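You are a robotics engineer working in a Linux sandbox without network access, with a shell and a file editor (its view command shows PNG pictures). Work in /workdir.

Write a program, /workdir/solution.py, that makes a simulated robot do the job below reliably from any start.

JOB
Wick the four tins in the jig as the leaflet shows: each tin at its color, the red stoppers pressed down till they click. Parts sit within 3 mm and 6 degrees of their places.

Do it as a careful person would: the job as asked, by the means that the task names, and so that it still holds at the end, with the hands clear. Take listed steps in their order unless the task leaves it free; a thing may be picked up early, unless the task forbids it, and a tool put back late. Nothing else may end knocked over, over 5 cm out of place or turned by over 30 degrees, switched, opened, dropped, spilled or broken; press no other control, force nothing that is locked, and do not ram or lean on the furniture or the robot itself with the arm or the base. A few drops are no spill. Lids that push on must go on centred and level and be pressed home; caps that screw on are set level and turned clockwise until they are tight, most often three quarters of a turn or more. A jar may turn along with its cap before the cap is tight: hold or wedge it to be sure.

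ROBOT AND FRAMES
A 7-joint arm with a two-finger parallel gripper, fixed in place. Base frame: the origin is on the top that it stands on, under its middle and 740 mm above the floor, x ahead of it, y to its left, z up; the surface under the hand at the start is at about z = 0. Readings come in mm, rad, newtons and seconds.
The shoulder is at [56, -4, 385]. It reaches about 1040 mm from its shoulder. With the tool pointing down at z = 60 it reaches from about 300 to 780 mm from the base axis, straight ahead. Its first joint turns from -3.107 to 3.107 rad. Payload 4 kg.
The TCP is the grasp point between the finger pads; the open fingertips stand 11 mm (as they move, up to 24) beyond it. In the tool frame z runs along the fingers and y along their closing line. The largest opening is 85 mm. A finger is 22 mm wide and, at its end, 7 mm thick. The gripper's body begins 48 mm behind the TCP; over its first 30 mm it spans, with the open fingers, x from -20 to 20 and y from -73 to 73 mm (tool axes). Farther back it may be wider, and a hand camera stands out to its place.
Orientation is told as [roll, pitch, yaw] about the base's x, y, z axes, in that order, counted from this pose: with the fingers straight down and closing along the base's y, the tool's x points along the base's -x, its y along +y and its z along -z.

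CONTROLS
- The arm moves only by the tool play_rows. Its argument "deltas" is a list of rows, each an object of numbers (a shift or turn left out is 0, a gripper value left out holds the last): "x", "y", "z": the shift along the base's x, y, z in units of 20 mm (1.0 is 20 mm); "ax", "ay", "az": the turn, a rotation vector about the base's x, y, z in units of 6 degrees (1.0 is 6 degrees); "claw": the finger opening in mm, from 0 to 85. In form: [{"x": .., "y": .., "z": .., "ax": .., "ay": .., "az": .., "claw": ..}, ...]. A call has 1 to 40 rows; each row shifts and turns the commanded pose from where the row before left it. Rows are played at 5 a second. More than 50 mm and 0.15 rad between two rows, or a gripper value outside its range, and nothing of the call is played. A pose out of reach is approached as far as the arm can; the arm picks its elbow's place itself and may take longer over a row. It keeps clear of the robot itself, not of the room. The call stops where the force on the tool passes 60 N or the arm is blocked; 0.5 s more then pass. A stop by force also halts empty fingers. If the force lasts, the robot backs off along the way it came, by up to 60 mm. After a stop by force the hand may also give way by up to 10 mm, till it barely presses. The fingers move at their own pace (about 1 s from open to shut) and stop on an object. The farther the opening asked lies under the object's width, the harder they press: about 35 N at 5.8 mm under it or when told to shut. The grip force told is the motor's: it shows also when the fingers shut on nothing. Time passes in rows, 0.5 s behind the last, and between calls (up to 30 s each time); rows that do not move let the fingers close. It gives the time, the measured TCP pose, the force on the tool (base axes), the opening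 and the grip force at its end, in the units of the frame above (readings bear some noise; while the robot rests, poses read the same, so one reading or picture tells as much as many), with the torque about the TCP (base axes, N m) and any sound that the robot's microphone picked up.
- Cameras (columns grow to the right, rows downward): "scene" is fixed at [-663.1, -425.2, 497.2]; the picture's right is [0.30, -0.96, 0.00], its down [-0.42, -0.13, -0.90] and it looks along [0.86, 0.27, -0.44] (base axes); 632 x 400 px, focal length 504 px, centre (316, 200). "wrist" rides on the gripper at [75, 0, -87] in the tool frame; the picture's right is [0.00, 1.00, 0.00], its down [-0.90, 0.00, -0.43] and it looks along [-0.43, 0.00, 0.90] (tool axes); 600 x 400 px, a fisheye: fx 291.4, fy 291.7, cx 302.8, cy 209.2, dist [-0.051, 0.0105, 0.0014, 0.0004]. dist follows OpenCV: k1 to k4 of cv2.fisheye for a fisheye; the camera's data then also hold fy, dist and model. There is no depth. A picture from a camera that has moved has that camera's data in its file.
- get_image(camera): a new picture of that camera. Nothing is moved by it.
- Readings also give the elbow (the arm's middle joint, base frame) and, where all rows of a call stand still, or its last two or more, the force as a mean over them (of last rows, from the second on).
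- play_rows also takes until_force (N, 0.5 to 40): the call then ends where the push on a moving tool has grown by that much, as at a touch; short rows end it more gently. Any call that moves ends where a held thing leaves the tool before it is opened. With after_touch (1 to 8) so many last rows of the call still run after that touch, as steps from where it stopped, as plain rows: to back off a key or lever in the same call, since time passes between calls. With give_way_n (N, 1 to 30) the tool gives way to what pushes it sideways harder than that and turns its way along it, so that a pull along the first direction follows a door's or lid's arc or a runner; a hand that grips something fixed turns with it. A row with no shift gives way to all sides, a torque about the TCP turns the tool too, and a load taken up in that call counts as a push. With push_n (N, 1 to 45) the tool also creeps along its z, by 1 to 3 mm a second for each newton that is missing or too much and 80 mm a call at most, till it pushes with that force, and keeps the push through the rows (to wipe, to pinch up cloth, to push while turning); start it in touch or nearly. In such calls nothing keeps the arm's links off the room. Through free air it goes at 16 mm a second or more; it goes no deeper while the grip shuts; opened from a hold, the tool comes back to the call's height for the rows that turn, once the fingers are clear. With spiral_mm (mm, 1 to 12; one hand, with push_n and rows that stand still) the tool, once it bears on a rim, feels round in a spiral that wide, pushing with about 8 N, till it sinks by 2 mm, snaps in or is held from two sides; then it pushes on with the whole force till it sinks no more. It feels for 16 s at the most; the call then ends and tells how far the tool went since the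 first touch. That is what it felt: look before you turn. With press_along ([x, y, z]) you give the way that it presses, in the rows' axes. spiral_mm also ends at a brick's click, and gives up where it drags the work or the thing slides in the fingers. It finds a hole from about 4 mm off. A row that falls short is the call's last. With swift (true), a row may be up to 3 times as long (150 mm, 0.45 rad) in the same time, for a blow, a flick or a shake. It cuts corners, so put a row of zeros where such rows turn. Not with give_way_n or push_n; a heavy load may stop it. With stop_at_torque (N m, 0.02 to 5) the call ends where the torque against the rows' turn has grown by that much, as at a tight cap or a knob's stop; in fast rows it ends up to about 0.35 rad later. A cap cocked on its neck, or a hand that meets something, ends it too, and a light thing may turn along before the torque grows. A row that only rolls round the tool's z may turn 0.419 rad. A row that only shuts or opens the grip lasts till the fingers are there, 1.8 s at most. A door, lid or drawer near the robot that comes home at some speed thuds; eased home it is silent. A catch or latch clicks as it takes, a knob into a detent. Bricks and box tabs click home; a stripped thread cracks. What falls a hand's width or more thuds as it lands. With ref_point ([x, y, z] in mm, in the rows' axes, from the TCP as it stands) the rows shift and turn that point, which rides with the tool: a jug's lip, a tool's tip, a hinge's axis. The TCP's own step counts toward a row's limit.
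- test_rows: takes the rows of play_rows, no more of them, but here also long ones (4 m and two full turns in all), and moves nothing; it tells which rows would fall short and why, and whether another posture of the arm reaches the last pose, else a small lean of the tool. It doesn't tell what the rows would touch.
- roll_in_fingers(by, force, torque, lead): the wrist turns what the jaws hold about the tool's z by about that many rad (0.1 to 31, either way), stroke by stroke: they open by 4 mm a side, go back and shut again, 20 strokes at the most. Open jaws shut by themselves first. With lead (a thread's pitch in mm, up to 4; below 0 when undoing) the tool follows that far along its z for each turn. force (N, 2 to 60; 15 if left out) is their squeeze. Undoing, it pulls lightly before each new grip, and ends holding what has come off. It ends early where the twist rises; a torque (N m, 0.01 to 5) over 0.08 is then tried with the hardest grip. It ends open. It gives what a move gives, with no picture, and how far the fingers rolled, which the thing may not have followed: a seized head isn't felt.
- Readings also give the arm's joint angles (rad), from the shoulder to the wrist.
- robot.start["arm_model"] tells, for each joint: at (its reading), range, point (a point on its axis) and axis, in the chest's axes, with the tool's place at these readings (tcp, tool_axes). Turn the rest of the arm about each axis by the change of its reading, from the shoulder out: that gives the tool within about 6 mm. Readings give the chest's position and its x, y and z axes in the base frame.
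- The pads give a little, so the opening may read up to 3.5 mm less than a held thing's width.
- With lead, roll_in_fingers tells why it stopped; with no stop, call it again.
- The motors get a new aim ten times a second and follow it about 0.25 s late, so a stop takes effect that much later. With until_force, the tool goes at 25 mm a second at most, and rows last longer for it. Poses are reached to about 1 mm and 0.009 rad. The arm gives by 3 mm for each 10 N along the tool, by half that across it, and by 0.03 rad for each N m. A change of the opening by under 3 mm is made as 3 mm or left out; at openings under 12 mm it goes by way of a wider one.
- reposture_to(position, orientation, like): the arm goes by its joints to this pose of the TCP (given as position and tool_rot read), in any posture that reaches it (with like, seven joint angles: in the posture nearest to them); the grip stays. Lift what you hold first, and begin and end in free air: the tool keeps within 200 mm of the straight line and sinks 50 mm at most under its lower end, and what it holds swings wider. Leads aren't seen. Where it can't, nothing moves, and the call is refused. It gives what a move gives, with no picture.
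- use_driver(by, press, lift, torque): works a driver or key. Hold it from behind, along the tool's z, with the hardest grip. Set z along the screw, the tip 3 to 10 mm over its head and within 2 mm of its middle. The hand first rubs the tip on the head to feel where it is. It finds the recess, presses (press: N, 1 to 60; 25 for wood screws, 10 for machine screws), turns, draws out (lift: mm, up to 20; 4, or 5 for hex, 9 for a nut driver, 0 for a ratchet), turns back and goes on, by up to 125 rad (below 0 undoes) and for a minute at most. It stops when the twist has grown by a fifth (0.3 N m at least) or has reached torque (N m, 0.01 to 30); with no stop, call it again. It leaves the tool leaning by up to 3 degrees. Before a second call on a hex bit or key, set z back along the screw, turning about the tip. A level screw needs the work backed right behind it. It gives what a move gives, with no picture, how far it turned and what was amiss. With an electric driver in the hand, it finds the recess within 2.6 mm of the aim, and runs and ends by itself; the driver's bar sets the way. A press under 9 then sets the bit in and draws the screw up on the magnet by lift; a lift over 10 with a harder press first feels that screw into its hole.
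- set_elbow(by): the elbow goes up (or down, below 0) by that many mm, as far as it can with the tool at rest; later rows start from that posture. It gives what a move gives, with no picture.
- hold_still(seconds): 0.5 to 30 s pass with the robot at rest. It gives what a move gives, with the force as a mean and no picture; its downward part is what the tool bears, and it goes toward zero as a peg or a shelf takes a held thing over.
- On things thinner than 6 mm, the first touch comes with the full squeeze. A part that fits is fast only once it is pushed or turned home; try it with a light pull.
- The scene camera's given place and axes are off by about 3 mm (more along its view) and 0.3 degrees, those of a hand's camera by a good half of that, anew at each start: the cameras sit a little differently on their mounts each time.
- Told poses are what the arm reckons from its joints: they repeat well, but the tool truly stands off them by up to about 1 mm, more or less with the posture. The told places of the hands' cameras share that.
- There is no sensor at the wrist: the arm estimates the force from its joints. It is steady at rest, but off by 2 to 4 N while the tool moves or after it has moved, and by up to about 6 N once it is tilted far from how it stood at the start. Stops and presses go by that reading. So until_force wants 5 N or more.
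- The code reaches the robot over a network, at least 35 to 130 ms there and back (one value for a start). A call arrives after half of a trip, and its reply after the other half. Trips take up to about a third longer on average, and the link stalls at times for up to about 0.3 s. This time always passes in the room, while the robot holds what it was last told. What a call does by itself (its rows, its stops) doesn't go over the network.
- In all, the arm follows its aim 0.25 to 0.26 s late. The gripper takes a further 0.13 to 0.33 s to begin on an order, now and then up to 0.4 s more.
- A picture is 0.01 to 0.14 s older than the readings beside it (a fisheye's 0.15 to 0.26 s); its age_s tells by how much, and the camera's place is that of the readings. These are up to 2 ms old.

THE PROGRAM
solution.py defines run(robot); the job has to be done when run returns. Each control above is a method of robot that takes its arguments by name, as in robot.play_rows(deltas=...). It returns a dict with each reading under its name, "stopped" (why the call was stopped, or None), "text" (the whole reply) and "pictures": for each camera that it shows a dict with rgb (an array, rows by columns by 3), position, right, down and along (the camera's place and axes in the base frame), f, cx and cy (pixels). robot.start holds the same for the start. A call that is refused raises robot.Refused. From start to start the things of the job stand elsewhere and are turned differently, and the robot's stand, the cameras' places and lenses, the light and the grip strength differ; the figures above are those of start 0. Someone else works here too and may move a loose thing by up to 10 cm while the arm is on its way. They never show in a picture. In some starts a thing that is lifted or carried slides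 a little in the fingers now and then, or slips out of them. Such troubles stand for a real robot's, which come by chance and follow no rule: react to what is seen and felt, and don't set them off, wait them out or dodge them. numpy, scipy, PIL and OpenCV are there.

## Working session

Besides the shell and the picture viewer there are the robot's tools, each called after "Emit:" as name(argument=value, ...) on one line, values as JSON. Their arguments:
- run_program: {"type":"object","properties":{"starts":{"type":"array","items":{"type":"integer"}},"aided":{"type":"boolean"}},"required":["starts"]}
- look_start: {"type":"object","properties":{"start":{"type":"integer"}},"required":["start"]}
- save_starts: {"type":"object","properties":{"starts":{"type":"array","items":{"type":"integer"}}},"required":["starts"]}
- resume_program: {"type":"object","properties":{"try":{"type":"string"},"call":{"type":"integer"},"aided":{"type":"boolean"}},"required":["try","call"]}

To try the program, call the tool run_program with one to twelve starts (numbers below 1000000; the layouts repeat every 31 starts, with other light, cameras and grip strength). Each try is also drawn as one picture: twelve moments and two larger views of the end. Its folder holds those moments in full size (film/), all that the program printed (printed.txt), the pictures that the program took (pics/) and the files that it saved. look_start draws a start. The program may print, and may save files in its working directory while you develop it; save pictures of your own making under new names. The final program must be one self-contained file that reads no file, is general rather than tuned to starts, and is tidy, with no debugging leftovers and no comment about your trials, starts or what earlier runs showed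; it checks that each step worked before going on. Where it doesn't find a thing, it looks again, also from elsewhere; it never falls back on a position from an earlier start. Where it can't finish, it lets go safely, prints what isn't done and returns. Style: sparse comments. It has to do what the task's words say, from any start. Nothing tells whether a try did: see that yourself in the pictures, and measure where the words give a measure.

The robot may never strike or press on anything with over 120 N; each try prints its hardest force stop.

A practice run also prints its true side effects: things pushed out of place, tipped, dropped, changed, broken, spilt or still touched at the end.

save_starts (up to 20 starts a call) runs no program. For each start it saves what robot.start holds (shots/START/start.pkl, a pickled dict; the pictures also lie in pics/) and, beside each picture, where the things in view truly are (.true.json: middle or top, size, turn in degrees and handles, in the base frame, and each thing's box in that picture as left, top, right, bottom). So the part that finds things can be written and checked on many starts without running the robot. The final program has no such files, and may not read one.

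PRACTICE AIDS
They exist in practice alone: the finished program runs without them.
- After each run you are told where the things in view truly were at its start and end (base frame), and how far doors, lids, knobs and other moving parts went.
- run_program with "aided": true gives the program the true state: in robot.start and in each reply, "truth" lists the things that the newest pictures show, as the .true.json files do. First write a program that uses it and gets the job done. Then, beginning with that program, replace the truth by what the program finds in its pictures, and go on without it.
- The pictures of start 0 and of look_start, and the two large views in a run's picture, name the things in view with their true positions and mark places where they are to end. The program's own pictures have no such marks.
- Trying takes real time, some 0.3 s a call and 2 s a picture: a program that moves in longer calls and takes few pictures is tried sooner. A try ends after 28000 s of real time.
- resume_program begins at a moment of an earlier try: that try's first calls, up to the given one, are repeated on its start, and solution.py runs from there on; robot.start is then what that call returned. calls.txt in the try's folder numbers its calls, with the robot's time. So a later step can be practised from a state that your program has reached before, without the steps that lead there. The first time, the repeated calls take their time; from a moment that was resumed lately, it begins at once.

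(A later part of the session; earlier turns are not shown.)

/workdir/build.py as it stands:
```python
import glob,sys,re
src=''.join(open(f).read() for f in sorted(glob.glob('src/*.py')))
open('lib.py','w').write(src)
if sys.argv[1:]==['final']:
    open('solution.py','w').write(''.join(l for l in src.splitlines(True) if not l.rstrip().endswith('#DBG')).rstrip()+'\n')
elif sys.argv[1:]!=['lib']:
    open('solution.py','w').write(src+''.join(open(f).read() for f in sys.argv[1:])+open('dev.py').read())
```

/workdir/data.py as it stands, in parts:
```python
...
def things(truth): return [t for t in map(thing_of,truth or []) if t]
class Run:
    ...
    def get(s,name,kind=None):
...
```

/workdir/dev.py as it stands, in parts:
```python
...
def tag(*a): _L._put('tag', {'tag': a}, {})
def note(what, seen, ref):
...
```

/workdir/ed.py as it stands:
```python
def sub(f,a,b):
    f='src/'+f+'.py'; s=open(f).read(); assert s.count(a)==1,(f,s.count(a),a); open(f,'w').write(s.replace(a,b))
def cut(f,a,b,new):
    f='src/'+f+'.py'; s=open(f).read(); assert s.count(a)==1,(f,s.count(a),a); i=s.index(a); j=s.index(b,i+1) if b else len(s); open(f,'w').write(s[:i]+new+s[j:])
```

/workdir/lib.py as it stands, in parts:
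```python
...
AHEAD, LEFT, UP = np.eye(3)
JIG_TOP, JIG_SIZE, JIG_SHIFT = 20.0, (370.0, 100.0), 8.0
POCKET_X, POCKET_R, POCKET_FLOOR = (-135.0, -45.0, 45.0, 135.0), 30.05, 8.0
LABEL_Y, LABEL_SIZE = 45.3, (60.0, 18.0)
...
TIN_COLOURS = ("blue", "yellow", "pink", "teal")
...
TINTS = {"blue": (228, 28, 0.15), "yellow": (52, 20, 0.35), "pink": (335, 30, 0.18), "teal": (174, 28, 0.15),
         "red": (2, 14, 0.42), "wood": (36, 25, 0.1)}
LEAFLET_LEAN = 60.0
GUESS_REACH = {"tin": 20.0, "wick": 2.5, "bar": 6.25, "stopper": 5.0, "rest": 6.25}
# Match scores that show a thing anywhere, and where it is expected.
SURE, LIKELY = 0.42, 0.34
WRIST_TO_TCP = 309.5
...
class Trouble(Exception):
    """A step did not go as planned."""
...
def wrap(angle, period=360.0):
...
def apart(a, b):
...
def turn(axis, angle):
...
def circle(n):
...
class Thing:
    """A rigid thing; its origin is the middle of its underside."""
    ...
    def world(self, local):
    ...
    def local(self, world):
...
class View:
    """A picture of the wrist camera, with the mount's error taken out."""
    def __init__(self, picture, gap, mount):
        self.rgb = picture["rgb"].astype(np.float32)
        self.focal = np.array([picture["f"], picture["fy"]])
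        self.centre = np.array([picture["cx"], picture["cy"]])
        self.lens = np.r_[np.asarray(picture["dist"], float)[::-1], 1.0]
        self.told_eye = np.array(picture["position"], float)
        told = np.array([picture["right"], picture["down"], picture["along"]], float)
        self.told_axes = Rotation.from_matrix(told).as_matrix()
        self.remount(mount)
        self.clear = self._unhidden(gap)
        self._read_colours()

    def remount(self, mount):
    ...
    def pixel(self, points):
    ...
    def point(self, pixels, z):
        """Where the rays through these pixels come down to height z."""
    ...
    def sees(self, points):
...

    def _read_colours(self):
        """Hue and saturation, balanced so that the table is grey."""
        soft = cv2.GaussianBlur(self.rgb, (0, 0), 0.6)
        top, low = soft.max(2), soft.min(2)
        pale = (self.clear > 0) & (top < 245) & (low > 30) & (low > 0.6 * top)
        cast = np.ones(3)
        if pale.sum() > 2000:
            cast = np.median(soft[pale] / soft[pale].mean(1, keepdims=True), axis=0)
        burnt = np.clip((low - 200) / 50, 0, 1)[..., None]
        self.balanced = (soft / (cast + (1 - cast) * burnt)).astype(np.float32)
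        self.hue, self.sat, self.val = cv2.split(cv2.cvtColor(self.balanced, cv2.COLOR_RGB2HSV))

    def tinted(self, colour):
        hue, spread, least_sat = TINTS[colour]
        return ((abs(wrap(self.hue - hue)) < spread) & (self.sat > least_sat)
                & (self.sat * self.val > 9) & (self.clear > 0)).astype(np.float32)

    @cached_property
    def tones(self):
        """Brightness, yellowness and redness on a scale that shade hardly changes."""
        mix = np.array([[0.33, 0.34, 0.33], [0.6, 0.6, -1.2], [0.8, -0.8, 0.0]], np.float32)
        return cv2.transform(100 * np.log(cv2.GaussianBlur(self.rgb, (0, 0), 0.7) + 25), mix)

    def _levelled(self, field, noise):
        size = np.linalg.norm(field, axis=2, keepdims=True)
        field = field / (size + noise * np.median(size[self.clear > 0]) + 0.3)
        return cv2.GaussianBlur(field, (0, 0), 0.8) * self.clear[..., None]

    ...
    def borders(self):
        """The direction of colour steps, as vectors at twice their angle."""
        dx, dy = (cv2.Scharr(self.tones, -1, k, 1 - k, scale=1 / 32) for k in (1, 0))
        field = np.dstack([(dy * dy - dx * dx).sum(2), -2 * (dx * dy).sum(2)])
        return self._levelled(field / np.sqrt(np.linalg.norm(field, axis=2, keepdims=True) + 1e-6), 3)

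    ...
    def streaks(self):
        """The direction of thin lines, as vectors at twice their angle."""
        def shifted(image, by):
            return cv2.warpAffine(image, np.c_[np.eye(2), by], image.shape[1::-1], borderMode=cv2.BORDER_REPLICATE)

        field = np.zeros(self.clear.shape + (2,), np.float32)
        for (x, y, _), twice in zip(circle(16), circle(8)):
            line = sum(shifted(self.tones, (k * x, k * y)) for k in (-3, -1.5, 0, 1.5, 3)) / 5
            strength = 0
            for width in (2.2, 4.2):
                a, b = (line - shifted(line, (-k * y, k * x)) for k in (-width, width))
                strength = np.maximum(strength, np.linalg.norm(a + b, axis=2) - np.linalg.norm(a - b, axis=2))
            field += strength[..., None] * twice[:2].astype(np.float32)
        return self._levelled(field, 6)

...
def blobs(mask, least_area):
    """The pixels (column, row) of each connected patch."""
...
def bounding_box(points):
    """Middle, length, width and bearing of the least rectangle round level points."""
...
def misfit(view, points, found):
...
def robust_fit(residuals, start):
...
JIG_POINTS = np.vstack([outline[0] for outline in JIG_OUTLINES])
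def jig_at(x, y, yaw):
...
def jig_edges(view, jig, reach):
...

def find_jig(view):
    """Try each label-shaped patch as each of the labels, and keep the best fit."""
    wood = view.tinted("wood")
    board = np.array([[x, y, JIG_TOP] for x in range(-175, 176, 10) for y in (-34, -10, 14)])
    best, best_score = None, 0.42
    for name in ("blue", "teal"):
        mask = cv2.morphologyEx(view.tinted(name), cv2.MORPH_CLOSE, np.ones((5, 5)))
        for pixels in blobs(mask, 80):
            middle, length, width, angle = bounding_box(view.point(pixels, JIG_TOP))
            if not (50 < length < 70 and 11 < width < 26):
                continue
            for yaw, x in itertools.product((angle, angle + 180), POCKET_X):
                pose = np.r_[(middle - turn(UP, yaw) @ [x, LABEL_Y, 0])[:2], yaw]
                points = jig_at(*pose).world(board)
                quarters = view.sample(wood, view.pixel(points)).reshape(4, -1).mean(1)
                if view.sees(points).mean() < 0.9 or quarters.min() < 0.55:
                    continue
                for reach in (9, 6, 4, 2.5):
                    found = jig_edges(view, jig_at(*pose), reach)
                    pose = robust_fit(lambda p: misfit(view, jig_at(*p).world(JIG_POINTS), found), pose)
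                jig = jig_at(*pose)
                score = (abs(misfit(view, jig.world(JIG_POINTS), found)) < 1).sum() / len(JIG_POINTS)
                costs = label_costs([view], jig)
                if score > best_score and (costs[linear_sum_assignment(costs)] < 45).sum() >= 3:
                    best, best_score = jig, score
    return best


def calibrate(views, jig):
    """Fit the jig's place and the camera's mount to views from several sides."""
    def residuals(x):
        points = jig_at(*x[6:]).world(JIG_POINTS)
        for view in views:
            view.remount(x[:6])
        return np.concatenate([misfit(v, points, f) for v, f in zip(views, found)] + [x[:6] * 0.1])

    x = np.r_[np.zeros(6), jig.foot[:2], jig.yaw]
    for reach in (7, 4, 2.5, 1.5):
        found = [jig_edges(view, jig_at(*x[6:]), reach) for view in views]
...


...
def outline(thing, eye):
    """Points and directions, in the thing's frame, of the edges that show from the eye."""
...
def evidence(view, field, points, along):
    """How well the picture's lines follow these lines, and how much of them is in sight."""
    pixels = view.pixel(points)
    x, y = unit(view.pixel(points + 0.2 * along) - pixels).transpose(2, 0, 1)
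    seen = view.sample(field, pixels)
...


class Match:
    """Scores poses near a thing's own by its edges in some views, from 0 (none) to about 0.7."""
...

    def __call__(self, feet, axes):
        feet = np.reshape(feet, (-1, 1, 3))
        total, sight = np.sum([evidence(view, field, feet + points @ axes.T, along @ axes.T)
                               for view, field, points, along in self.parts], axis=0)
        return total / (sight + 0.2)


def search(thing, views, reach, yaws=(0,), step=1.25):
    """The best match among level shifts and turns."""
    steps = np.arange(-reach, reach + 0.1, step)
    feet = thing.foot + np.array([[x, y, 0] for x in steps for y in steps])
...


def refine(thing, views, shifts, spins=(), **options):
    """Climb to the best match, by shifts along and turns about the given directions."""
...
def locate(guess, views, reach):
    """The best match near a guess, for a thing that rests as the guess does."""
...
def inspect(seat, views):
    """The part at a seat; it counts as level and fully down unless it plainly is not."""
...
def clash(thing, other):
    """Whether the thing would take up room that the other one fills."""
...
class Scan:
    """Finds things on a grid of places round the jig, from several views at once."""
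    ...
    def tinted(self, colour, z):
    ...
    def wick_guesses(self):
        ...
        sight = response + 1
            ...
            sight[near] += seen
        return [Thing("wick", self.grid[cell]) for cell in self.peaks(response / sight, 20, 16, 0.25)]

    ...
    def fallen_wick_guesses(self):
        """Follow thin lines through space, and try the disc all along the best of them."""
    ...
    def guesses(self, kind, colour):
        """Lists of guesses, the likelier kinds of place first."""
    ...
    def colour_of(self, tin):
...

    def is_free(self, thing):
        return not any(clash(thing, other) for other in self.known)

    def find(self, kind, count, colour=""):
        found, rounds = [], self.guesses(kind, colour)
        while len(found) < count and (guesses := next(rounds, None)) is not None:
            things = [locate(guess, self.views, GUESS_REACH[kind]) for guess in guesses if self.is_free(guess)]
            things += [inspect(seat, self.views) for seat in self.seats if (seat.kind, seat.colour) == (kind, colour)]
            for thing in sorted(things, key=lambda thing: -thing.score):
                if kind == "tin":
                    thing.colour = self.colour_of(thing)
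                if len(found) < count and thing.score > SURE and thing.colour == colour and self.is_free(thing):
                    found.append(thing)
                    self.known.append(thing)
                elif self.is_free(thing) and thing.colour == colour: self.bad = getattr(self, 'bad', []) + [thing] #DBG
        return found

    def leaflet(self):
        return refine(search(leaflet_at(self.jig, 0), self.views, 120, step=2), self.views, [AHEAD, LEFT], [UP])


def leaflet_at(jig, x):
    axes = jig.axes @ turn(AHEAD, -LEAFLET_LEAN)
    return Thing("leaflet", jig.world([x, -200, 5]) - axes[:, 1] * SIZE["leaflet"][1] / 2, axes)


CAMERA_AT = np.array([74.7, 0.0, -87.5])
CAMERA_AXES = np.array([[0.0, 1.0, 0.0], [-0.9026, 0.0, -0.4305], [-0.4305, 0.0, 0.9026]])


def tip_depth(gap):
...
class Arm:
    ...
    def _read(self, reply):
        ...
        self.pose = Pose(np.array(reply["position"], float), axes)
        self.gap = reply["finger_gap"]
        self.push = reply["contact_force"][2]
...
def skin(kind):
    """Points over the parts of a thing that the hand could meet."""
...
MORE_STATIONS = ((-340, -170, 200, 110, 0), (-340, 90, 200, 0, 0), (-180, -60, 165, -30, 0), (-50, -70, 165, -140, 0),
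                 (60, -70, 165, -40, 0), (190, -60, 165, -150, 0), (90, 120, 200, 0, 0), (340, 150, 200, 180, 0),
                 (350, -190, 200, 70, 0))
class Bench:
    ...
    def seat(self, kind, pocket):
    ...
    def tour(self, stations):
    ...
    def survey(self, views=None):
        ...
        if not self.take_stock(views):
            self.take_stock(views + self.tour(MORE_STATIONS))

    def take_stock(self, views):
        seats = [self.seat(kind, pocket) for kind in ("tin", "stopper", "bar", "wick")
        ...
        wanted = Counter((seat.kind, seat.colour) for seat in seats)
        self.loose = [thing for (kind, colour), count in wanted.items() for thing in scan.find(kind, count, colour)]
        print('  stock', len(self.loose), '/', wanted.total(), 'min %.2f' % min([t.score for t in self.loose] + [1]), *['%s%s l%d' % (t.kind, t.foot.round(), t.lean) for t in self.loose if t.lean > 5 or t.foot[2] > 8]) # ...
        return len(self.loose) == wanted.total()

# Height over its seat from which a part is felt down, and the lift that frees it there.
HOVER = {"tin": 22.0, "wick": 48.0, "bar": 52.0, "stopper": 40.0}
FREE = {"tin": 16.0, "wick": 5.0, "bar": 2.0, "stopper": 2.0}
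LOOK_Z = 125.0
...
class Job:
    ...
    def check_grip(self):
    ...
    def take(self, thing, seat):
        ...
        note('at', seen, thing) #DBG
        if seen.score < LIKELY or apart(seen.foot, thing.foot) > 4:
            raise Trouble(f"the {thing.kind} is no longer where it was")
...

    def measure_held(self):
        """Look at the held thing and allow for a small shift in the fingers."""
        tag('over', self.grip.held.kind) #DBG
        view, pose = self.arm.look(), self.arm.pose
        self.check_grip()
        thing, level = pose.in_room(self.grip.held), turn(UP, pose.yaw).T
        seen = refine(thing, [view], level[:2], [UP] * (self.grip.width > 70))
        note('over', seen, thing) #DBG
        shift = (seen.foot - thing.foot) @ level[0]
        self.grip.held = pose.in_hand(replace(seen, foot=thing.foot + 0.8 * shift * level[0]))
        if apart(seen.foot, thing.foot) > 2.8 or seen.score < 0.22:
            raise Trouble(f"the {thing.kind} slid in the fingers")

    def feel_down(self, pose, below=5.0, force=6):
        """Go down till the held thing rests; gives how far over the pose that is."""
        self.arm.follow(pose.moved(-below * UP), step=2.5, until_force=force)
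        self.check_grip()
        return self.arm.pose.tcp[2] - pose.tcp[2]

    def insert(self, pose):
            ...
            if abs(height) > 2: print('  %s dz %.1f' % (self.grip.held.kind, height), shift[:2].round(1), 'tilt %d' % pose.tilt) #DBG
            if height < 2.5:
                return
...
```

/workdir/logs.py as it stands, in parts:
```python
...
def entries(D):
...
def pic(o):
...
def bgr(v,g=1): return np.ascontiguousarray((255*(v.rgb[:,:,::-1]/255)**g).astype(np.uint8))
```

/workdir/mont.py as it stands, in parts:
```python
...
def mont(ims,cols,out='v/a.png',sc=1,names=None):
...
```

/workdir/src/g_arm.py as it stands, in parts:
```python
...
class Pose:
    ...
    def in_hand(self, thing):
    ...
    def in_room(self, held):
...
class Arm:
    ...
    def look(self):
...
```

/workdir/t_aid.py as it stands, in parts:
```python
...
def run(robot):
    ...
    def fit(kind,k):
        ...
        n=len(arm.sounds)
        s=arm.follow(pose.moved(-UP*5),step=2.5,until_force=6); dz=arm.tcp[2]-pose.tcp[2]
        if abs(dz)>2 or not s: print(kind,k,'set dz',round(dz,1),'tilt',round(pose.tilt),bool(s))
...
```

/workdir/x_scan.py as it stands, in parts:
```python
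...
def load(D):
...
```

```bash
cd /workdir && python3 - <<'E'
from ed import *
sub('b_view','''        burnt = np.clip((low - 200) / 50, 0, 1)[..., None]
        self.balanced = (soft / (cast + (1 - cast) * burnt)).astype(np.float32)
''','''        even, burnt = soft / cast, np.clip((soft - 235) / 15, 0, 1)
        self.balanced = (even + burnt * (even.max(2, keepdims=True) - even)).astype(np.float32)
''')
sub('a_head','"wood": (36, 25, 0.1)','"wood": (38, 27, 0.1)')
cut('c_jig','def find_jig','def calibrate','''def find_jig(view):
    """Try each label-shaped patch as each of the labels; all four pockets have to show."""
    pocket = abs(JIG_POINTS[:, :1] - POCKET_X).argmin(1)
    best, best_score = None, 0.4
    for name in ("blue", "teal"):
        mask = cv2.morphologyEx(view.tinted(name), cv2.MORPH_CLOSE, np.ones((5, 5)))
        for pixels in blobs(mask, 80):
            middle, length, width, angle = bounding_box(view.point(pixels, JIG_TOP))
            if not (50 < length < 70 and 11 < width < 26):
                continue
            for yaw, x in itertools.product((angle, angle + 180), POCKET_X):
                pose = np.r_[(middle - turn(UP, yaw) @ [x, LABEL_Y, 0])[:2], yaw]
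                if view.sees(jig_at(*pose).world(JIG_POINTS)).mean() < 0.8:
                    continue
                for reach in (9, 6, 4, 2.5):
                    found = jig_edges(view, jig_at(*pose), reach)
                    pose = robust_fit(lambda p: misfit(view, jig_at(*p).world(JIG_POINTS), found), pose)
                close = abs(misfit(view, jig_at(*pose).world(JIG_POINTS), found)) < 1
                score = (np.bincount(pocket[found[2]][close], minlength=4) / np.bincount(pocket)).min()
                if score > best_score:
                    best, best_score = replace(jig_at(*pose), score=score), score
    return best


''')
cut('d_match','    def __call__','def search','''    def __call__(self, feet, axes):
        feet = np.reshape(feet, (-1, 1, 3))
        if len(feet) > 400:
            return np.concatenate([self(half, axes) for half in np.array_split(feet, 2)])
        total, sight = np.sum([evidence(view, field, feet + points @ axes.T, along @ axes.T)
                               for view, field, points, along in self.parts], axis=0)
        return total / (sight + 0.2)


''')
E
python3 build.py lib; cat > x1.py <<'E'
from data import *; import lib,time,glob
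src=open('lib.py').read().replace('None, 0.4\n','None, 0.05\n'); ns={}; exec(src,ns)
for D in sorted(glob.glob('runs/01[123]*')):
    E=entries(D); k=[i for i,e in enumerate(E) if e[0]=='tag' and e[1]['tag'][0]=='cal']
    J=E[k[0]][1]['tag'][1] if k else (283,210) if '20' in D else None
    if J is None: continue
    out=[];t0=time.time()
    for n,a,o in E:
        if 'finger_gap' in o: last=o
        if 'file' in o and n!='start' and len(out)<8:
            j=ns['find_jig'](ns['View'](pic(o),last['finger_gap'],np.zeros(6))); out.append('-' if not j else '%.2f'%j.score+('' if apart(j.foot,J)<8 else '!'))
    print(D[5:],*out,round(time.time()-t0))
E
python3 x1.py > /tmp/a.txt 2>&1 &
cat > x2.py <<'E'
from data import *; from mont import mont
ims=[];names=[]
for D,p in (('013_start11',(286,260)),('013_start15',(336,321)),('013_start19',(339,281)),('013_start23',(292,381))):
    r=Run(D); V,T=r.tour(); V=V[:13]; w=Thing('wick',np.array([*p,0.])); W=sorted([v for v in V if v.sees(w.middle)[0]],key=lambda v:np.linalg.norm(v.eye-w.middle))[:7]
    f=locate(w,V,2.5); print(D,len(V),r.jig.local(w.foot).round(),f.foot.round(1),round(f.score,2),r.jig.foot.round(1),round(r.jig.yaw,2),r.mount.round(1))
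    for v in W:
        c=v.pixel(w.middle); im=cv2.getRectSubPix(bgr(v),(90,90),tuple(map(float,c))); ims.append(im)
        m=Match(f,[v]); names.append(' '.join('%.2f'%evidence(v,fl,f.world(pts)[None],al)[0][0] for v,fl,pts,al in m.parts))
mont(ims,7,sc=2,names=names)
E
python3 x2.py; wait; cat /tmp/a.txt
```

```text
013_start11 13 [ -0. -54.   0.] [285.2 260.   -0. ] 0.37 [232.3 260.2   0. ] 89.89 [ 0.2  1.3 -0.7 -0.5 -2.8  0.2]
013_start15 11 [ 11. -55.   0.] [ 3.341e+02  3.204e+02 -2.000e-01] 0.4 [281.1 309.6   0. ] 90.08 [-0.1  0.1 -2.5  3.7  0.5 -5.4]
013_start19 13 [ 21. -56.   0.] [338.8 281.2  -0. ] 0.38 [282.9 259.8   0. ] 89.99 [-0.6  1.9  0.6 -0.7  0.7  3.9]
013_start23 13 [ 21. -59.   0.] [ 2.924e+02  3.807e+02 -3.000e-01] 0.47 [233.5 359.7   0. ] 89.96 [ 2.3  1.4  0.3 -1.4 -0.9  1.4]
011_start0 - - - 0.74 0.78 0.67 - 0.70 2
011_start10 - 0.74 0.68 - 0.66 - - - 1
011_start12 - 0.06! 0.69 0.63 - 0.55 - - 2
011_start17 - 0.08! 0.69 0.49 - 0.51 - - 2
011_start2 0.68 0.73 0.66 - - 0.71 - - 2
011_start22 0.61 0.67 0.60 - 0.70 - - 0.06! 2
011_start3 0.48 0.76 0.67 - - 0.72 - - 2
011_start4 0.48 0.49 0.66 - - 0.70 - - 2
011_start7 0.69 0.52 0.60 - - 0.60 0.05! - 2
011_start8 0.27! 0.06! 0.67 0.68 - 0.64 - - 2
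012_start12 - - 0.65 0.66 - 0.52 - - 2
012_start17 - 0.06! 0.69 0.48 - 0.51 - 0.06! 1
012_start2 0.68 0.67 0.63 - - 0.70 - - 2
012_start9 0.71 0.76 0.67 - - 0.71 - - 2
013_start11 0.41 0.56 0.66 0.59 - 0.60 - - 2
013_start13 - 0.29 0.66 - 0.57 - 0.05! - 1
013_start14 0.60 0.69 0.68 - - 0.72 - - 2
013_start15 0.68 0.47 0.65 - - 0.65 - - 2
013_start16 0.74 0.78 0.66 0.09! 0.72 0.05! - - 2
013_start18 0.69 0.67 - 0.58 - - 0.73 - 2
013_start19 0.12! 0.29 0.61 0.66 - 0.61 - - 2
013_start20 0.05! 0.57 0.06! 0.24 - 0.26 0.63 - 2
013_start21 - 0.68 0.67 - - 0.70 - - 1
013_start23 0.07! 0.08! 0.68 0.67 - 0.58 - - 2
```

View /workdir/v/a.png

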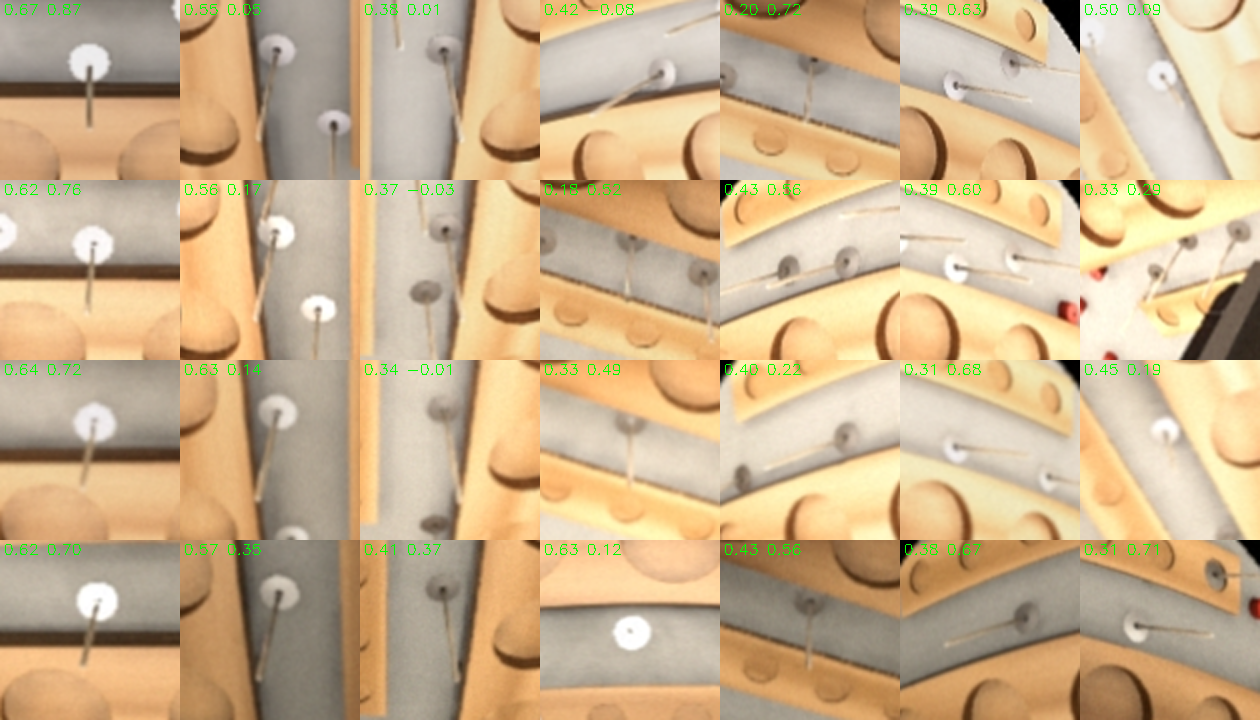

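```bash
cd /workdir && cat > x1.py <<'E'
from x_scan import *
def two(f,V,n):
    W=sorted([v for v in V if v.sees(f.middle)[0]] or V,key=lambda v:np.linalg.norm(v.eye-f.middle))[:n]
    e=np.array([np.ravel(evidence(v,fl,f.world(p)[None],al@f.axes.T)) for v,fl,p,al in Match(f,W).parts]).reshape(2,-1,2).sum(1)
    return e[:,0]/(e[:,1]+.2)
out=[]
for D in sys.argv[2:]:
    V,T,jig=load(D); V=V[-10:]; S=Scan(V,jig,[jig,Thing('stand',np.zeros(3))]); S.known.append(S.leaflet()); S.find('rest',1)
    for c in TIN_COLOURS: S.find('tin',1,c)
    for k in ('stopper','bar'): S.find(k,4)
    for up,G in ((1,S.wick_guesses()),(0,S.fallen_wick_guesses())):
        for g in G:
            f=locate(g,V,2.5)
            if S.is_free(f):
                d=min(np.linalg.norm(np.array(t.t['centre'])-f.middle) for t in T if t.kind=='wick')
                if d<4 or d>25: out.append((D,up,d<4,f.score,*two(f,V,5),*two(f,V,8),*f.foot,f.lean))
pickle.dump(out,open(sys.argv[1],'wb'))
E
python3 x1.py /tmp/a.pkl 012_start9 007_start9 007_start28 013_start{11,13,14,15,16} 009_start5 & python3 x1.py /tmp/b.pkl 013_start{18,19,21,23} 012_start{2,12,17} 011_start{3,22}; wait
cat > x2.py <<'E'
import pickle,numpy as np
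np.set_printoptions(linewidth=200,formatter={'float':lambda x:'%5.2f'%x})
O=pickle.load(open('/tmp/a.pkl','rb'))+pickle.load(open('/tmp/b.pkl','rb'))
for up in (1,0):
    for ok in (True,False):
        R=[o for o in O if o[1]==up and o[2]==ok]; print(up,ok,len(R))
        R.sort(key=lambda o:min(o[6:8])*(1 if ok else -1))
        for o in R[:5]: print('  ',o[0],np.array(o[3:8]),[int(x) for x in o[8:]])
E
python3 x2.py; cat > x_notes.py <<'E'
from data import *; import sys
np.set_printoptions(linewidth=200,formatter={'float':lambda x:'%4.1f'%x})
for D in sys.argv[1:]:
    R={}
    for n,a,o in entries(D if '/' in D else 'runs/'+D):
        if 'position' in o: yaw=np.degrees(o['tool_rot'][2])
        if n=='tag' and a['tag'][0]=='cal': m=a['tag'][3]
        if n=='note' and a['score']>.25: R.setdefault(a['what'],[]).append(((a['foot']-a['ref'])@turn(UP,yaw))[:2])
    if 'post' in R: print(D[-11:],m,*['%s %s~%s'%(k,np.median(R[k],0),np.std(R[k],0)) for k in ('pre','at','over','post')])
E
python3 x_notes.py runs/012* runs/013*
```

```text
1 True 70
   013_start19 [ 0.52  0.38  0.66  0.31  0.63] [337, 384, 0, 0]
   013_start11 [ 0.37  0.43  0.30  0.44  0.33] [285, 259, 0, 0]
   013_start19 [ 0.52  0.42  0.60  0.38  0.56] [341, 192, 0, 0]
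   013_start15 [ 0.40  0.41  0.38  0.41  0.39] [334, 320, 0, 0]
   013_start21 [ 0.60  0.50  0.68  0.40  0.66] [360, 310, 0, 0]
1 False 91
   009_start5 [ 0.24  0.18  0.26  0.18  0.26] [420, 569, 0, 0]
   013_start11 [ 0.18  0.14  0.22  0.17  0.18] [170, 615, 0, 0]
   013_start19 [ 0.17  0.13  0.19  0.13  0.19] [507, 596, 0, 0]
   012_start12 [ 0.19  0.11  0.26  0.11  0.26] [463, 618, -2, 0]
   013_start21 [ 0.14  0.09  0.17  0.13  0.10] [334, 729, 1, 0]
0 True 4
   007_start9 [ 0.57  0.34  0.79  0.29  0.78] [350, 429, 9, 63]
   007_start9 [ 0.57  0.34  0.79  0.29  0.78] [350, 429, 9, 63]
   012_start9 [ 0.56  0.31  0.79  0.32  0.75] [350, 429, 9, 63]
   012_start9 [ 0.56  0.31  0.79  0.33  0.75] [350, 429, 9, 63]
0 False 145
   013_start14 [ 0.51  0.22  0.74  0.22  0.74] [439, 7, 11, 93]
   013_start18 [ 0.50  0.26  0.71  0.20  0.78] [164, -175, 9, 91]
   013_start18 [ 0.49  0.26  0.71  0.20  0.78] [164, -175, 9, 91]
   013_start15 [ 0.42  0.19  0.62  0.18  0.71] [290, -62, 10, 91]
   011_start22 [ 0.47  0.19  0.72  0.17  0.78] [324, -166, 8, 90]
012_start12 [ 1.1  2.3 -1.2  2.4  4.6  0.1] pre [ 0.3 -0.0]~[ 0.2  0.3] at [ 0.5  0.1]~[ 0.5  0.2] over [ 0.5 -0.2]~[ 0.7  0.3] post [-0.5 -0.3]~[ 0.5  0.2]
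012_start17 [ 2.7  0.4 -2.2  2.0  3.3  2.6] pre [ 0.4  0.2]~[ 0.2  0.2] at [ 0.2  0.2]~[ 0.3  0.2] over [ 0.1  0.6]~[ 0.7  0.9] post [-0.1  0.6]~[ 0.5  0.9]
/012_start2 [-0.4  1.0 -1.5 -4.6  1.3 -1.8] pre [ 0.4 -0.1]~[ 0.3  0.3] at [ 0.5  0.2]~[ 0.4  0.2] over [ 0.2  0.5]~[ 0.8  0.2] post [-0.3  0.2]~[ 0.3  0.3]
/012_start9 [ 0.7  0.5 -0.8  0.8 -1.2  1.3] pre [ 0.2  0.3]~[ 0.2  0.2] at [ 0.4  0.3]~[ 0.3  0.2] over [ 0.4  0.4]~[ 0.3  0.2] post [-0.2  0.3]~[ 0.3  0.2]
013_start11 [ 0.2  1.3 -0.7 -0.5 -2.8  0.2] pre [ 0.0  0.2]~[ 0.3  0.2] at [ 0.0  0.2]~[ 0.2  0.2] over [ 0.3 -0.2]~[ 0.7  0.5] post [-0.5 -0.3]~[ 0.6  0.5]
013_start13 [-0.5  2.7 -2.1 -0.8 -0.3  0.1] pre [ 0.3  0.3]~[ 0.3  0.2] at [ 0.2  0.3]~[ 0.4  0.3] over [ 0.3  0.7]~[ 0.5  0.2] post [-0.4  0.3]~[ 0.5  0.3]
013_start14 [-0.8 -0.5  3.9 -1.8 -0.3 -1.5] pre [ 0.1  0.4]~[ 0.2  0.2] at [ 0.1  0.2]~[ 0.2  0.2] over [ 0.1  0.8]~[ 0.9  0.3] post [-0.4  0.7]~[ 1.0  0.3]
013_start15 [-0.1  0.1 -2.5  3.7  0.5 -5.4] pre [-0.0  0.2]~[ 0.4  0.3] at [-0.0  0.2]~[ 0.3  0.2] over [ 0.4  0.7]~[ 0.5  0.4] post [-0.4  0.5]~[ 0.3  0.5]
013_start16 [-0.8 -0.8  1.0  0.3 -1.9 -3.3] pre [ 0.4 -0.0]~[ 0.3  0.1] at [ 0.4  0.2]~[ 0.3  0.3] over [ 0.3  0.4]~[ 0.5  0.3] post [-0.4  0.1]~[ 0.4  0.4]
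013_start18 [ 0.4  0.1  1.2  0.4  1.0 -3.4] pre [ 0.2  0.1]~[ 0.3  0.2] at [ 0.1  0.1]~[ 0.2  0.1] over [ 0.3  0.6]~[ 0.5  0.3] post [-0.4  0.7]~[ 0.5  0.5]
013_start19 [-0.6  1.9  0.6 -0.7  0.7  3.9] pre [ 0.5 -0.1]~[ 0.4  0.3] at [ 0.4  0.2]~[ 0.4  0.1] over [ 0.6  0.3]~[ 0.9  0.3] post [-0.4  0.3]~[ 0.5  0.4]
013_start21 [-0.4  1.5  0.5 -1.2  1.6 -0.3] pre [ 0.1  0.3]~[ 0.3  0.2] at [ 0.3  0.3]~[ 0.3  0.2] over [ 0.6  0.4]~[ 1.0  0.3] post [-0.4  0.3]~[ 0.6  0.4]
013_start23 [ 2.3  1.4  0.3 -1.4 -0.9  1.4] pre [ 0.2  0.2]~[ 0.3  0.2] at [ 0.2  0.2]~[ 0.4  0.2] over [ 0.2  0.8]~[ 1.6  0.5] post [-0.4  0.8]~[ 0.5  0.4]
```

```bash
cd /workdir && cat > x_over.py <<'E'
from data import *; import sys; from mont import mont
ims=[];names=[]; what=sys.argv[1]; thr=float(sys.argv[2])
for D in sys.argv[3:]:
    E=entries('runs/'+D); mount=[a['tag'][3] for n,a,o in E if n=='tag' and a['tag'][0]=='cal'][0]
    for i,(n,a,o) in enumerate(E):
        if 'finger_gap' in o: last=o
        if 'file' in o: P=o
        if n=='note' and a['what']==what and apart(a['foot'],a['ref'])>thr:
            v=View(pic(P),last['finger_gap'],mount); f=Thing(a['kind'],a['foot'],a['axes']); g=Thing(a['kind'],a['ref'],a['ref_axes']); c=v.pixel(g.middle)
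            im=cv2.resize(cv2.getRectSubPix(bgr(v,.7),(201,201),tuple(map(float,c))),None,fx=1.6,fy=1.6,interpolation=cv2.INTER_CUBIC)
            for t,col in ((g,(0,0,255)),(f,(0,255,0))):
                for p in v.pixel(t.world(outline(t,v.eye)[0])): cv2.circle(im,tuple(((p-c+100.5)*1.6).astype(int)),0,col,1)
            X=turn(UP,np.degrees(last['tool_rot'][2])); t=min([t for t in things(P.get('truth')) if t.kind==f.kind],key=lambda t:np.linalg.norm(t.middle-f.middle),default=None)
            print(D,i,f.kind,'gap',last['finger_gap'],'tilt',round(np.degrees(-last['tool_rot'][1])),'seen',((f.foot-g.foot)@X).round(1),round(wrap(f.yaw-g.yaw),1),round(a['score'],2),'true',*((((t.middle-g.middle)@X).round(1),t.t['tilt'],round(wrap(t.yaw-g.yaw,180))) if t else []))
            ims.append(im); names.append(D[9:]+' %d'%i)
mont(ims[:12],4,names=names)
E
python3 x_over.py over 1.8 013_start{19,23,14,21}
```

```text
013_start19 179 tin gap 57.5 tilt -8 seen [3.1 0.2 0. ] 0.0 0.41 true [ 1.1 -0.2  4.9] 2 56
013_start19 289 tin gap 57.5 tilt 0 seen [ 2.2  0.2 -0. ] 0.0 0.45 true [-1.8  0.2  5. ] 0 18
013_start23 510 bar gap 16.1 tilt 40 seen [6.5 0.2 0. ] 0.0 0.39 true [1.8 0.1 1. ] 0 1
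013_start14 499 bar gap 81.0 tilt 24 seen [-2.3  0.6  0. ] -5.3 0.51 true [-0.2 -0.2 -1.9] 0 -6
013_start14 685 stopper gap 13.3 tilt 0 seen [1.8 0.8 0. ] 0.0 0.42 true [ 0.6 -0.4  0. ] 0 30
013_start21 548 bar gap 79.9 tilt 28 seen [-2.6  0.3  0. ] 0.6 0.52 true [-1.2  0.  -1.9] 3 0
```

View /workdir/v/a.png

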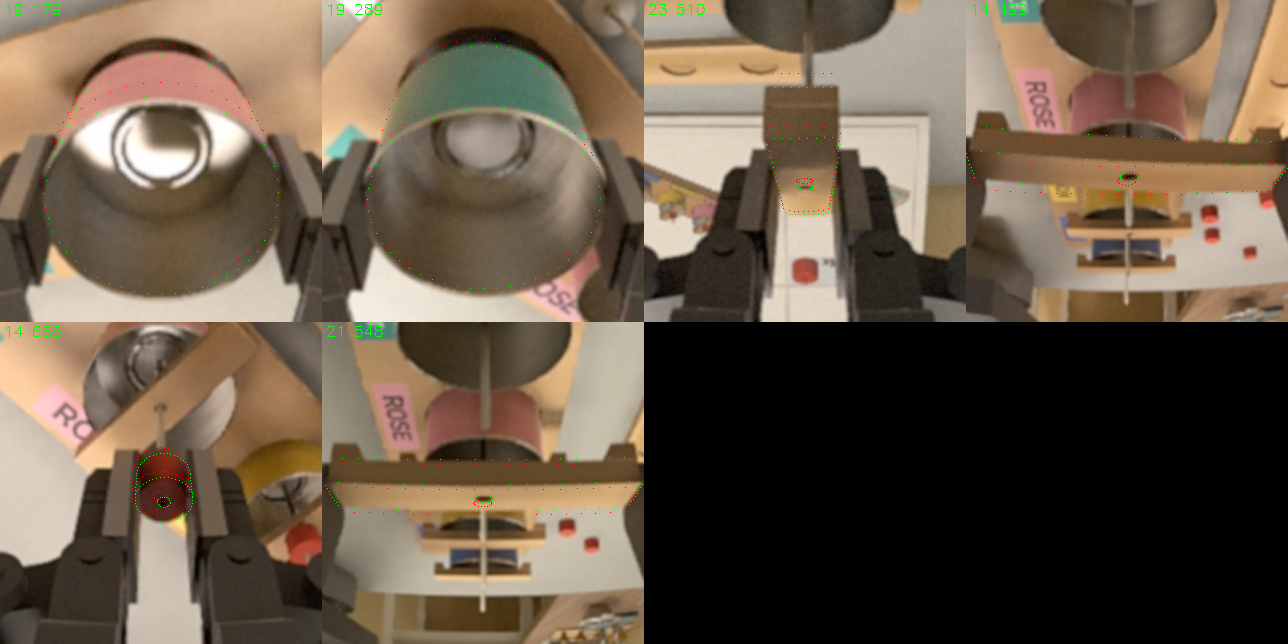

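```bash
cd /workdir && python3 x_trace.py 013_start19 276 305; cat > x1.py <<'E'
from data import *; import glob,pickle
out=[]
for D in sorted(glob.glob('runs/01[23]*')):
    E=entries(D); mount=[a['tag'][3] for n,a,o in E if n=='tag' and a['tag'][0]=='cal']
    for i,(n,a,o) in enumerate(E):
        if 'finger_gap' in o: last=o
        if 'file' in o: P=o
        if n=='note' and a['what']=='over':
            g=Thing(a['kind'],a['ref'],a['ref_axes']); t=min([t for t in things(P.get('truth')) if t.kind==g.kind],key=lambda t:np.linalg.norm(t.middle-g.middle),default=None)
            if t and apart(t.foot,g.foot)<15: out.append((D[5:],i,P,last,mount[0],g,t))
pickle.dump(out,open('/tmp/over.pkl','wb'))
for D,i,P,last,m,g,t in out:
    d=(t.middle-g.middle)@turn(UP,np.degrees(last['tool_rot'][2]))
    if abs(d).max()>2.2 or t.t['tilt']>1: print(D,i,g.kind,d.round(1),t.t['tilt'],last['finger_gap'])
print(len(out))
E
python3 x1.py
```

```text
276 play 1   [383.8, 483.4, 125.5] [   0.   -0. -127.] [1.9, 1.5, -0.7] 70.5  
277 play 17 12  [383.9, 482.3, 41.6] [   0.   -0. -127.] [0.1, 1.5, 0.6] 70.5  
278 ('at', 'tin')
    276_ [(' tin', [384, 484, 21], -161, 0)]
281 note at [384.1 482.3   0. ] 0.0 ref [384.1 482.8   0. ] 0.0 0.61
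282 play 1  55.0 [383.9, 482.4, 42.0] [   0.   -0. -127.] [0.3, 1.5, 0.8] 57.5  
283 play 5   [384.2, 483.0, 165.3] [   0.   -0. -127.] [0.0, 2.9, -2.7] 57.5  
284 repo 0   [282.8, 395.0, 165.3] [  -0.   -0. -135.] [2.8, 2.4, 0.3] 57.5  
285 play 4   [282.9, 395.3, 72.2] [  -0.   -0. -135.] [0.0, 1.8, 0.3] 57.5  
286 ('over', 'tin')
    282_ [(' tin', [284, 396, 56], -169, 0), ('wick', [337, 385, 37], 160, 0)]
289 note over [281.2 393.1  30. ] -7.3 ref [282.5 394.9  30. ] -7.3 0.45
290 play 1   [284.5, 396.5, 72.0] [  -0.   -0. -135.] [1.4, 0.1, 0.8] 57.5  
291 play 11 6  [284.1, 396.5, 57.0] [  -0.   -0. -135.] [0.9, 3.5, 1.4] 57.5  stopped in row 9: the force on the tool 
292 play 1   [284.2, 396.5, 61.0] [  -0.   -0. -135.] [-1.3, 0.7, -1.4] 57.5  
293 play 1   [284.1, 396.4, 60.6] [  -0.   -0. -135.] [-1.0, 0.9, -1.4] 57.5  
294 play 7 6  [284.2, 396.5, 56.9] [  -0.   -0. -135.] [2.8, 1.8, 2.6] 57.5  stopped in row 4: the force on the tool 
295 play 1   [284.2, 396.6, 61.0] [  -0.   -0. -135.] [1.1, 2.0, -1.5] 57.5  
296 play 1   [283.2, 395.7, 60.8] [  -0.   -0. -135.] [-0.3, 1.3, 0.4] 57.5  
297 play 7 6  [282.1, 394.7, 51.8] [   0.   -0. -135.] [-1.4, 1.6, 3.4] 57.5  stopped in row 6: the force on the tool 
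298 play 1  70.1 [283.5, 395.5, 52.0] [  -0.   -0. -135.] [0.8, 2.0, 0.5] 69.9  
299 play 3   [283.3, 394.8, 130.3] [  -0.   -0. -135.] [2.8, 0.5, -0.2] 69.9  
300 ('post', 'tin', 3)
301 play 2   [251.0, 427.1, 130.7] [   0.   -0. -135.] [1.1, 1.1, 1.9] 69.9  
    296_ [(' tin', [282, 395, 29], -168, 0)]
304 play 4   [315.2, 363.9, 130.6] [  -0.    0. -135.] [0.1, 0.7, -0.9] 69.9  
012_start17 561 bar [-1.4  2.3 -0.7] 0 15.9
012_start9 498 wick [-0.7  0.1 -2.3] 0 2.4
013_start11 568 bar [-1.3 -0.3  3.4] 0 16.0
013_start15 777 stopper [-0.8  1.2 -0.8] 2 12.9
013_start19 179 tin [ 1.1 -0.2  4.9] 2 57.5
013_start19 289 tin [-1.8  0.2  5. ] 0 57.5
013_start21 548 bar [-1.2  0.  -1.9] 3 79.9
201
```

```bash
cd /workdir; cat > x1.py <<'E'
from data import *; import pickle
R={}
for D,i,P,last,m,g,t in pickle.load(open('/tmp/over.pkl','rb')):
    v=View(pic(P),last['finger_gap'],m); X=turn(UP,np.degrees(last['tool_rot'][2])); A=Rotation.from_euler('xyz',last['tool_rot']).as_matrix()
    s=np.arange(-9,9.1,.75); feet=g.foot+s[:,None]*A[:,2]; sc=Match(g,[v])(feet,g.axes)-0.008*abs(s); a=replace(g,foot=feet[sc.argmax()])
    spins=[] if g.kind in('wick','stopper') else [.4*A[:,1]]+[UP]*(last['finger_gap']>70)
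    b=refine(a,[v],[.25*A[:,0],.4*A[:,1],A[:,2]],spins)
    r=[*((b.middle-g.middle)@A),b.lean,b.score,*((t.middle-g.middle)@A),t.t['tilt']]
    R.setdefault(g.kind,[]).append(r)
    if abs(r[2])>2.2 or abs(r[7])>2 or abs(r[0])>1.8 or b.lean>3: print(D,i,g.kind,round(np.degrees(-last['tool_rot'][1])),np.round(r,1))
np.set_printoptions(linewidth=200,formatter={'float':lambda x:'%5.2f'%x})
for k,v in R.items(): print(k); print(np.percentile(v,[0,10,50,90,100],axis=0))
E
python3 x1.py
```

```text
012_start12 424 bar 0 [ 1.9  0.3 -2.1  1.2  0.5 -0.7 -0.8  1.   0. ]
012_start12 463 bar 0 [ 1.4  0.1 -2.5  1.6  0.6 -1.3 -0.3  0.3  0. ]
012_start12 502 bar 36 [ 0.1  0.4 -2.2  0.2  0.4 -1.8 -0.3 -0.1  0. ]
012_start17 403 wick 0 [ 0.7  0.4 -3.2  0.3  0.4 -0.5  0.2 -1.3  0. ]
012_start17 685 stopper 12 [ 0.3 -0.2 -2.4  0.2  0.4 -0.6  0.4 -1.8  0. ]
012_start9 498 wick 0 [ 0.5  0.2 -1.6  0.1  0.4 -0.7  0.1 -2.3  0. ]
013_start11 144 tin 0 [ 0.8  0.   1.1  0.2  0.6  0.3 -0.   2.1  1. ]
013_start11 265 wick 0 [ 1.2 -0.7 -2.5  0.2  0.5  0.1  0.  -0.3  0. ]
013_start11 305 wick 0 [ 0.7 -0.6 -3.4  0.2  0.5 -0.7 -0.6 -0.4  0. ]
013_start11 568 bar 0 [ 0.8 -0.2  0.8  0.1  0.5 -1.3 -0.3  3.4  0. ]
013_start14 221 wick 0 [ 0.4  0.4 -2.6  0.   0.5 -0.3 -0.3 -0.3  0. ]
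013_start14 459 bar 20 [ 1.1  1.  -2.2  0.3  0.5 -0.5  0.3  0.2  0. ]
013_start15 444 wick 0 [ 1.9  0.  -1.3  0.2  0.4 -0.2  0.5  0.2  0. ]
013_start18 334 wick 0 [ 1.   0.6 -2.7  0.1  0.5 -0.  -0.6 -0.1  0. ]
013_start19 179 tin -8 [ 0.8  0.2  4.7  1.8  0.5  0.4 -0.2  5.   2. ]
013_start19 289 tin 0 [-0.2  0.9  4.1  0.8  0.6 -1.8  0.2  5.   0. ]
013_start19 738 bar 0 [ 1.6  0.4 -2.8  0.8  0.5 -1.3 -0.3 -0.2  0. ]
013_start21 388 wick 0 [ 1.4  0.3 -2.5  0.2  0.5 -0.4  0.1  0.2  0. ]
013_start21 428 bar 0 [ 0.2 -0.3 -2.4  1.6  0.6 -0.9 -0.4  0.3  0. ]
013_start23 575 bar 0 [ 1.4  0.7 -2.3  1.8  0.5 -0.2  0.   1.   0. ]
tin
[[-0.85 -0.43 -1.12  0.12  0.54 -1.86 -1.12 -0.17  0.00]
 [-0.36 -0.04 -0.43  0.30  0.59 -1.64 -0.63 -0.00  0.00]
 [ 0.00  0.60  0.20  0.78  0.63 -0.72  0.02  0.40  0.00]
 [ 0.41  0.95  1.00  1.31  0.65  0.34  0.55  1.09  0.00]
 [ 1.08  1.29  4.74  2.09  0.66  0.96  0.77  5.01  2.00]]
wick
[[-0.06 -0.66 -3.44  0.00  0.29 -1.26 -0.99 -2.25  0.00]
 [ 0.02 -0.19 -2.47  0.00  0.41 -0.72 -0.62 -0.57  0.00]
 [ 0.44  0.38 -0.45  0.11  0.50 -0.32 -0.07 -0.05  0.00]
 [ 1.21  0.80  0.83  0.23  0.60  0.78  0.46  0.45  0.00]
 [ 1.94  1.21  2.13  0.29  0.63  1.55  0.74  1.15  0.00]]
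bar
[[-0.07 -0.28 -2.82  0.10  0.36 -2.00 -0.80 -1.64  0.00]
 [ 0.18 -0.01 -2.21  0.19  0.45 -1.33 -0.48 -0.66  0.00]
 [ 0.85  0.49 -1.12  0.84  0.51 -0.53 -0.15  0.36  0.00]
 [ 1.38  0.96  0.10  1.56  0.55  0.24  0.54  1.01  0.00]
 [ 1.94  3.62  1.49  2.14  0.57  2.01  2.29  3.41  3.00]]
stopper
[[-0.13 -0.58 -2.39  0.00  0.29 -1.63 -1.01 -1.82  0.00]
 [ 0.13 -0.44 -1.51  0.11  0.34 -1.22 -0.46 -0.89  0.00]
 [ 0.84  0.35 -0.10  0.16  0.39 -0.63  0.12  0.02  0.00]
 [ 1.42  0.94  0.89  0.26  0.45  0.38  0.63  0.75  0.20]
 [ 1.72  1.19  2.14  0.35  0.47  1.44  1.18  1.12  2.00]]
```

```bash
cd /workdir && python3 - <<'E'
from ed import *
sub('b_view','''        self.hue, self.sat, self.val = cv2.split(cv2.cvtColor(self.balanced, cv2.COLOR_RGB2HSV))
''','')
sub('b_view','        self._read_colours()\n','')
sub('b_view','''    def _read_colours(self):
        """Hue and saturation, balanced so that the table is grey."""''','''    @cached_property
    def balanced(self):
        """The colours, balanced so that the table is grey."""''')
sub('b_view','self.balanced = (even','return (even')
cut('b_view','    def tinted','        """Brightness','''    def tinted(self, colour):
        middle, spread, least_sat = TINTS[colour]
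        hue, sat, value = cv2.split(cv2.cvtColor(self.balanced, cv2.COLOR_RGB2HSV))
        return ((abs(wrap(hue - middle)) < spread) & (sat > least_sat) & (sat * value > 9)) * self.clear

    def _tones(self):
''')
sub('b_view','cv2.Scharr(self.tones,','cv2.Scharr(self._tones(),')
sub('b_view','        field = np.zeros(self.clear.shape + (2,), np.float32)\n','        tones, field = self._tones(), np.zeros(self.clear.shape + (2,), np.float32)\n')
sub('b_view','shifted(self.tones,','shifted(tones,')
sub('d_match','''        if len(feet) > 400:
            return np.concatenate([self(half, axes) for half in np.array_split(feet, 2)])
''','')
sub('d_match','''    pixels = view.pixel(points)
''','''    if points.size > 100000 and along.ndim < 3:
        return np.hstack([evidence(view, field, half, along) for half in np.array_split(points, 2)])
    pixels = view.pixel(points)
''')
sub('e_scan','self.views, 120, step=2)','self.views, 110, step=2.5)')
sub('e_scan','20, 16, 0.25)','20, 16, 0.2)')
cut('e_scan','    def is_free','    def leaflet','''    def is_free(self, thing):
        return not any(clash(thing, other) for other in self.known)

    def is_real(self, thing):
        if thing.kind != "wick":
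            return thing.score > SURE
        if thing.lean < 8:
            return thing.score > LIKELY
        points = thing.world(skin("wick"))
        others = cKDTree(np.vstack([other.world(skin(other.kind)) for other in self.known]))
        low = points[points[:, 2].argmin()]
        rests = abs(low[2]) < 4 or others.query(low)[0] < 25
        along_an_edge = np.median(others.query(points)[0]) < 5
        return thing.score > SURE and rests and not along_an_edge

    def find(self, kind, count, colour="", thorough=False):
        found, rounds = [], itertools.islice(self.guesses(kind, colour), None if thorough else 1)
        while len(found) < count and (guesses := next(rounds, None)) is not None:
            things = [locate(guess, self.views, GUESS_REACH[kind]) for guess in guesses if self.is_free(guess)]
            things += [inspect(seat, self.views) for seat in self.seats if (seat.kind, seat.colour) == (kind, colour)]
            for thing in sorted(things, key=lambda thing: -thing.score):
                if kind == "tin":
                    thing.colour = self.colour_of(thing)
                if len(found) < count and thing.colour == colour and self.is_free(thing) and self.is_real(thing):
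                    found.append(thing)
                    self.known.append(thing)
                elif self.is_free(thing) and thing.colour == colour: self.bad = getattr(self, 'bad', []) + [thing] #DBG
        return found

''')
sub('a_head','0.42, 0.34','0.42, 0.32')
sub('i_bench','self.take_stock(views + self.tour(MORE_STATIONS))','self.take_stock(views + self.tour(MORE_STATIONS), thorough=True)')
sub('i_bench','def take_stock(self, views):','def take_stock(self, views, thorough=False):')
sub('i_bench','''        self.loose = [thing for (kind, colour), count in wanted.items() for thing in scan.find(kind, count, colour)]''','''        self.loose = [thing for (kind, colour), count in wanted.items()
                      for thing in scan.find(kind, count, colour, thorough)]''')
cut('j_job','    def measure_held','    def feel_down','''    def measure_held(self):
        """Look at the held thing, and allow for how it has slid or turned in the fingers."""
        tag('over', self.grip.held.kind) #DBG
        views, pose = [self.arm.look()], self.arm.pose
        self.check_grip()
        thing, (x, y, z) = pose.in_room(self.grip.held), pose.axes.T
        slides = np.arange(-9, 9.1, 0.75)
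        scores = Match(thing, views)(thing.foot + np.outer(slides, z), thing.axes) - 0.008 * abs(slides)
        spins = [0.4 * y] * (thing.kind in ("tin", "bar")) + [UP] * (self.grip.width > 70)
        seen = refine(replace(thing, foot=thing.foot + slides[scores.argmax()] * z), views, [x / 4, 0.4 * y, z], spins)
        note('over', seen, thing) #DBG
        if apart(seen.foot, thing.foot) > 6 or seen.score < 0.2:
            raise Trouble(f"the {thing.kind} has slid in the fingers")
        moved = np.linalg.norm(seen.foot - thing.foot) > 3.5 or np.linalg.norm(seen.axes - thing.axes) > 0.06
        if moved or thing.kind == "tin":
            self.grip.held = pose.in_hand(seen)

''')
sub('j_job','below=5.0, force=6):','below=7.0):')
sub('j_job','until_force=force)','until_force=6)')
sub('j_job','if height < 2.5:','if height < CAUGHT[self.grip.held.kind]:')
sub('j_job','''# Height over its seat from which a part is felt down, and the lift that frees it there.
''','''# Heights over a seat: from which a part is felt down, at which it has caught, and at which it can be shifted.
''')
sub('j_job','FREE = {','CAUGHT = {"tin": 3.2, "wick": 7.0, "bar": 7.0, "stopper": 7.0}\nFREE = {')
sub('j_job','''        if seen.score < LIKELY or apart(seen.foot, thing.foot) > 4:''','''        if seen.score < 0.25 or apart(seen.foot, thing.foot) > 4:''')
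E
python3 build.py && cat > x2.py <<'E'
import resource,time
def mem(w): print(w,resource.getrusage(0).ru_maxrss//1024,'MB',round(time.process_time(),1),end='; ')
from data import *; mem('imp')
r=Run('013_start11'); V,T=r.tour(); mem('views')
S=Scan(V,r.jig,[r.jig]); S.leaflet(); mem('leaf'); S.find('rest',1); mem('rest'); S.find('tin',1,'blue'); mem('tin'); S.find('bar',4); mem('bar'); print(len(S.find('wick',4))); mem('wick'); S.fallen_wick_guesses(); mem('fallen')
E
python3 x2.py
```

```text
imp 90 MB 0.5; views 158 MB 0.6; leaf 278 MB 3.0; rest 291 MB 4.1; tin 291 MB 4.4; bar 291 MB 5.7; 4
wick 292 MB 10.0; fallen 294 MB 15.1; 
```

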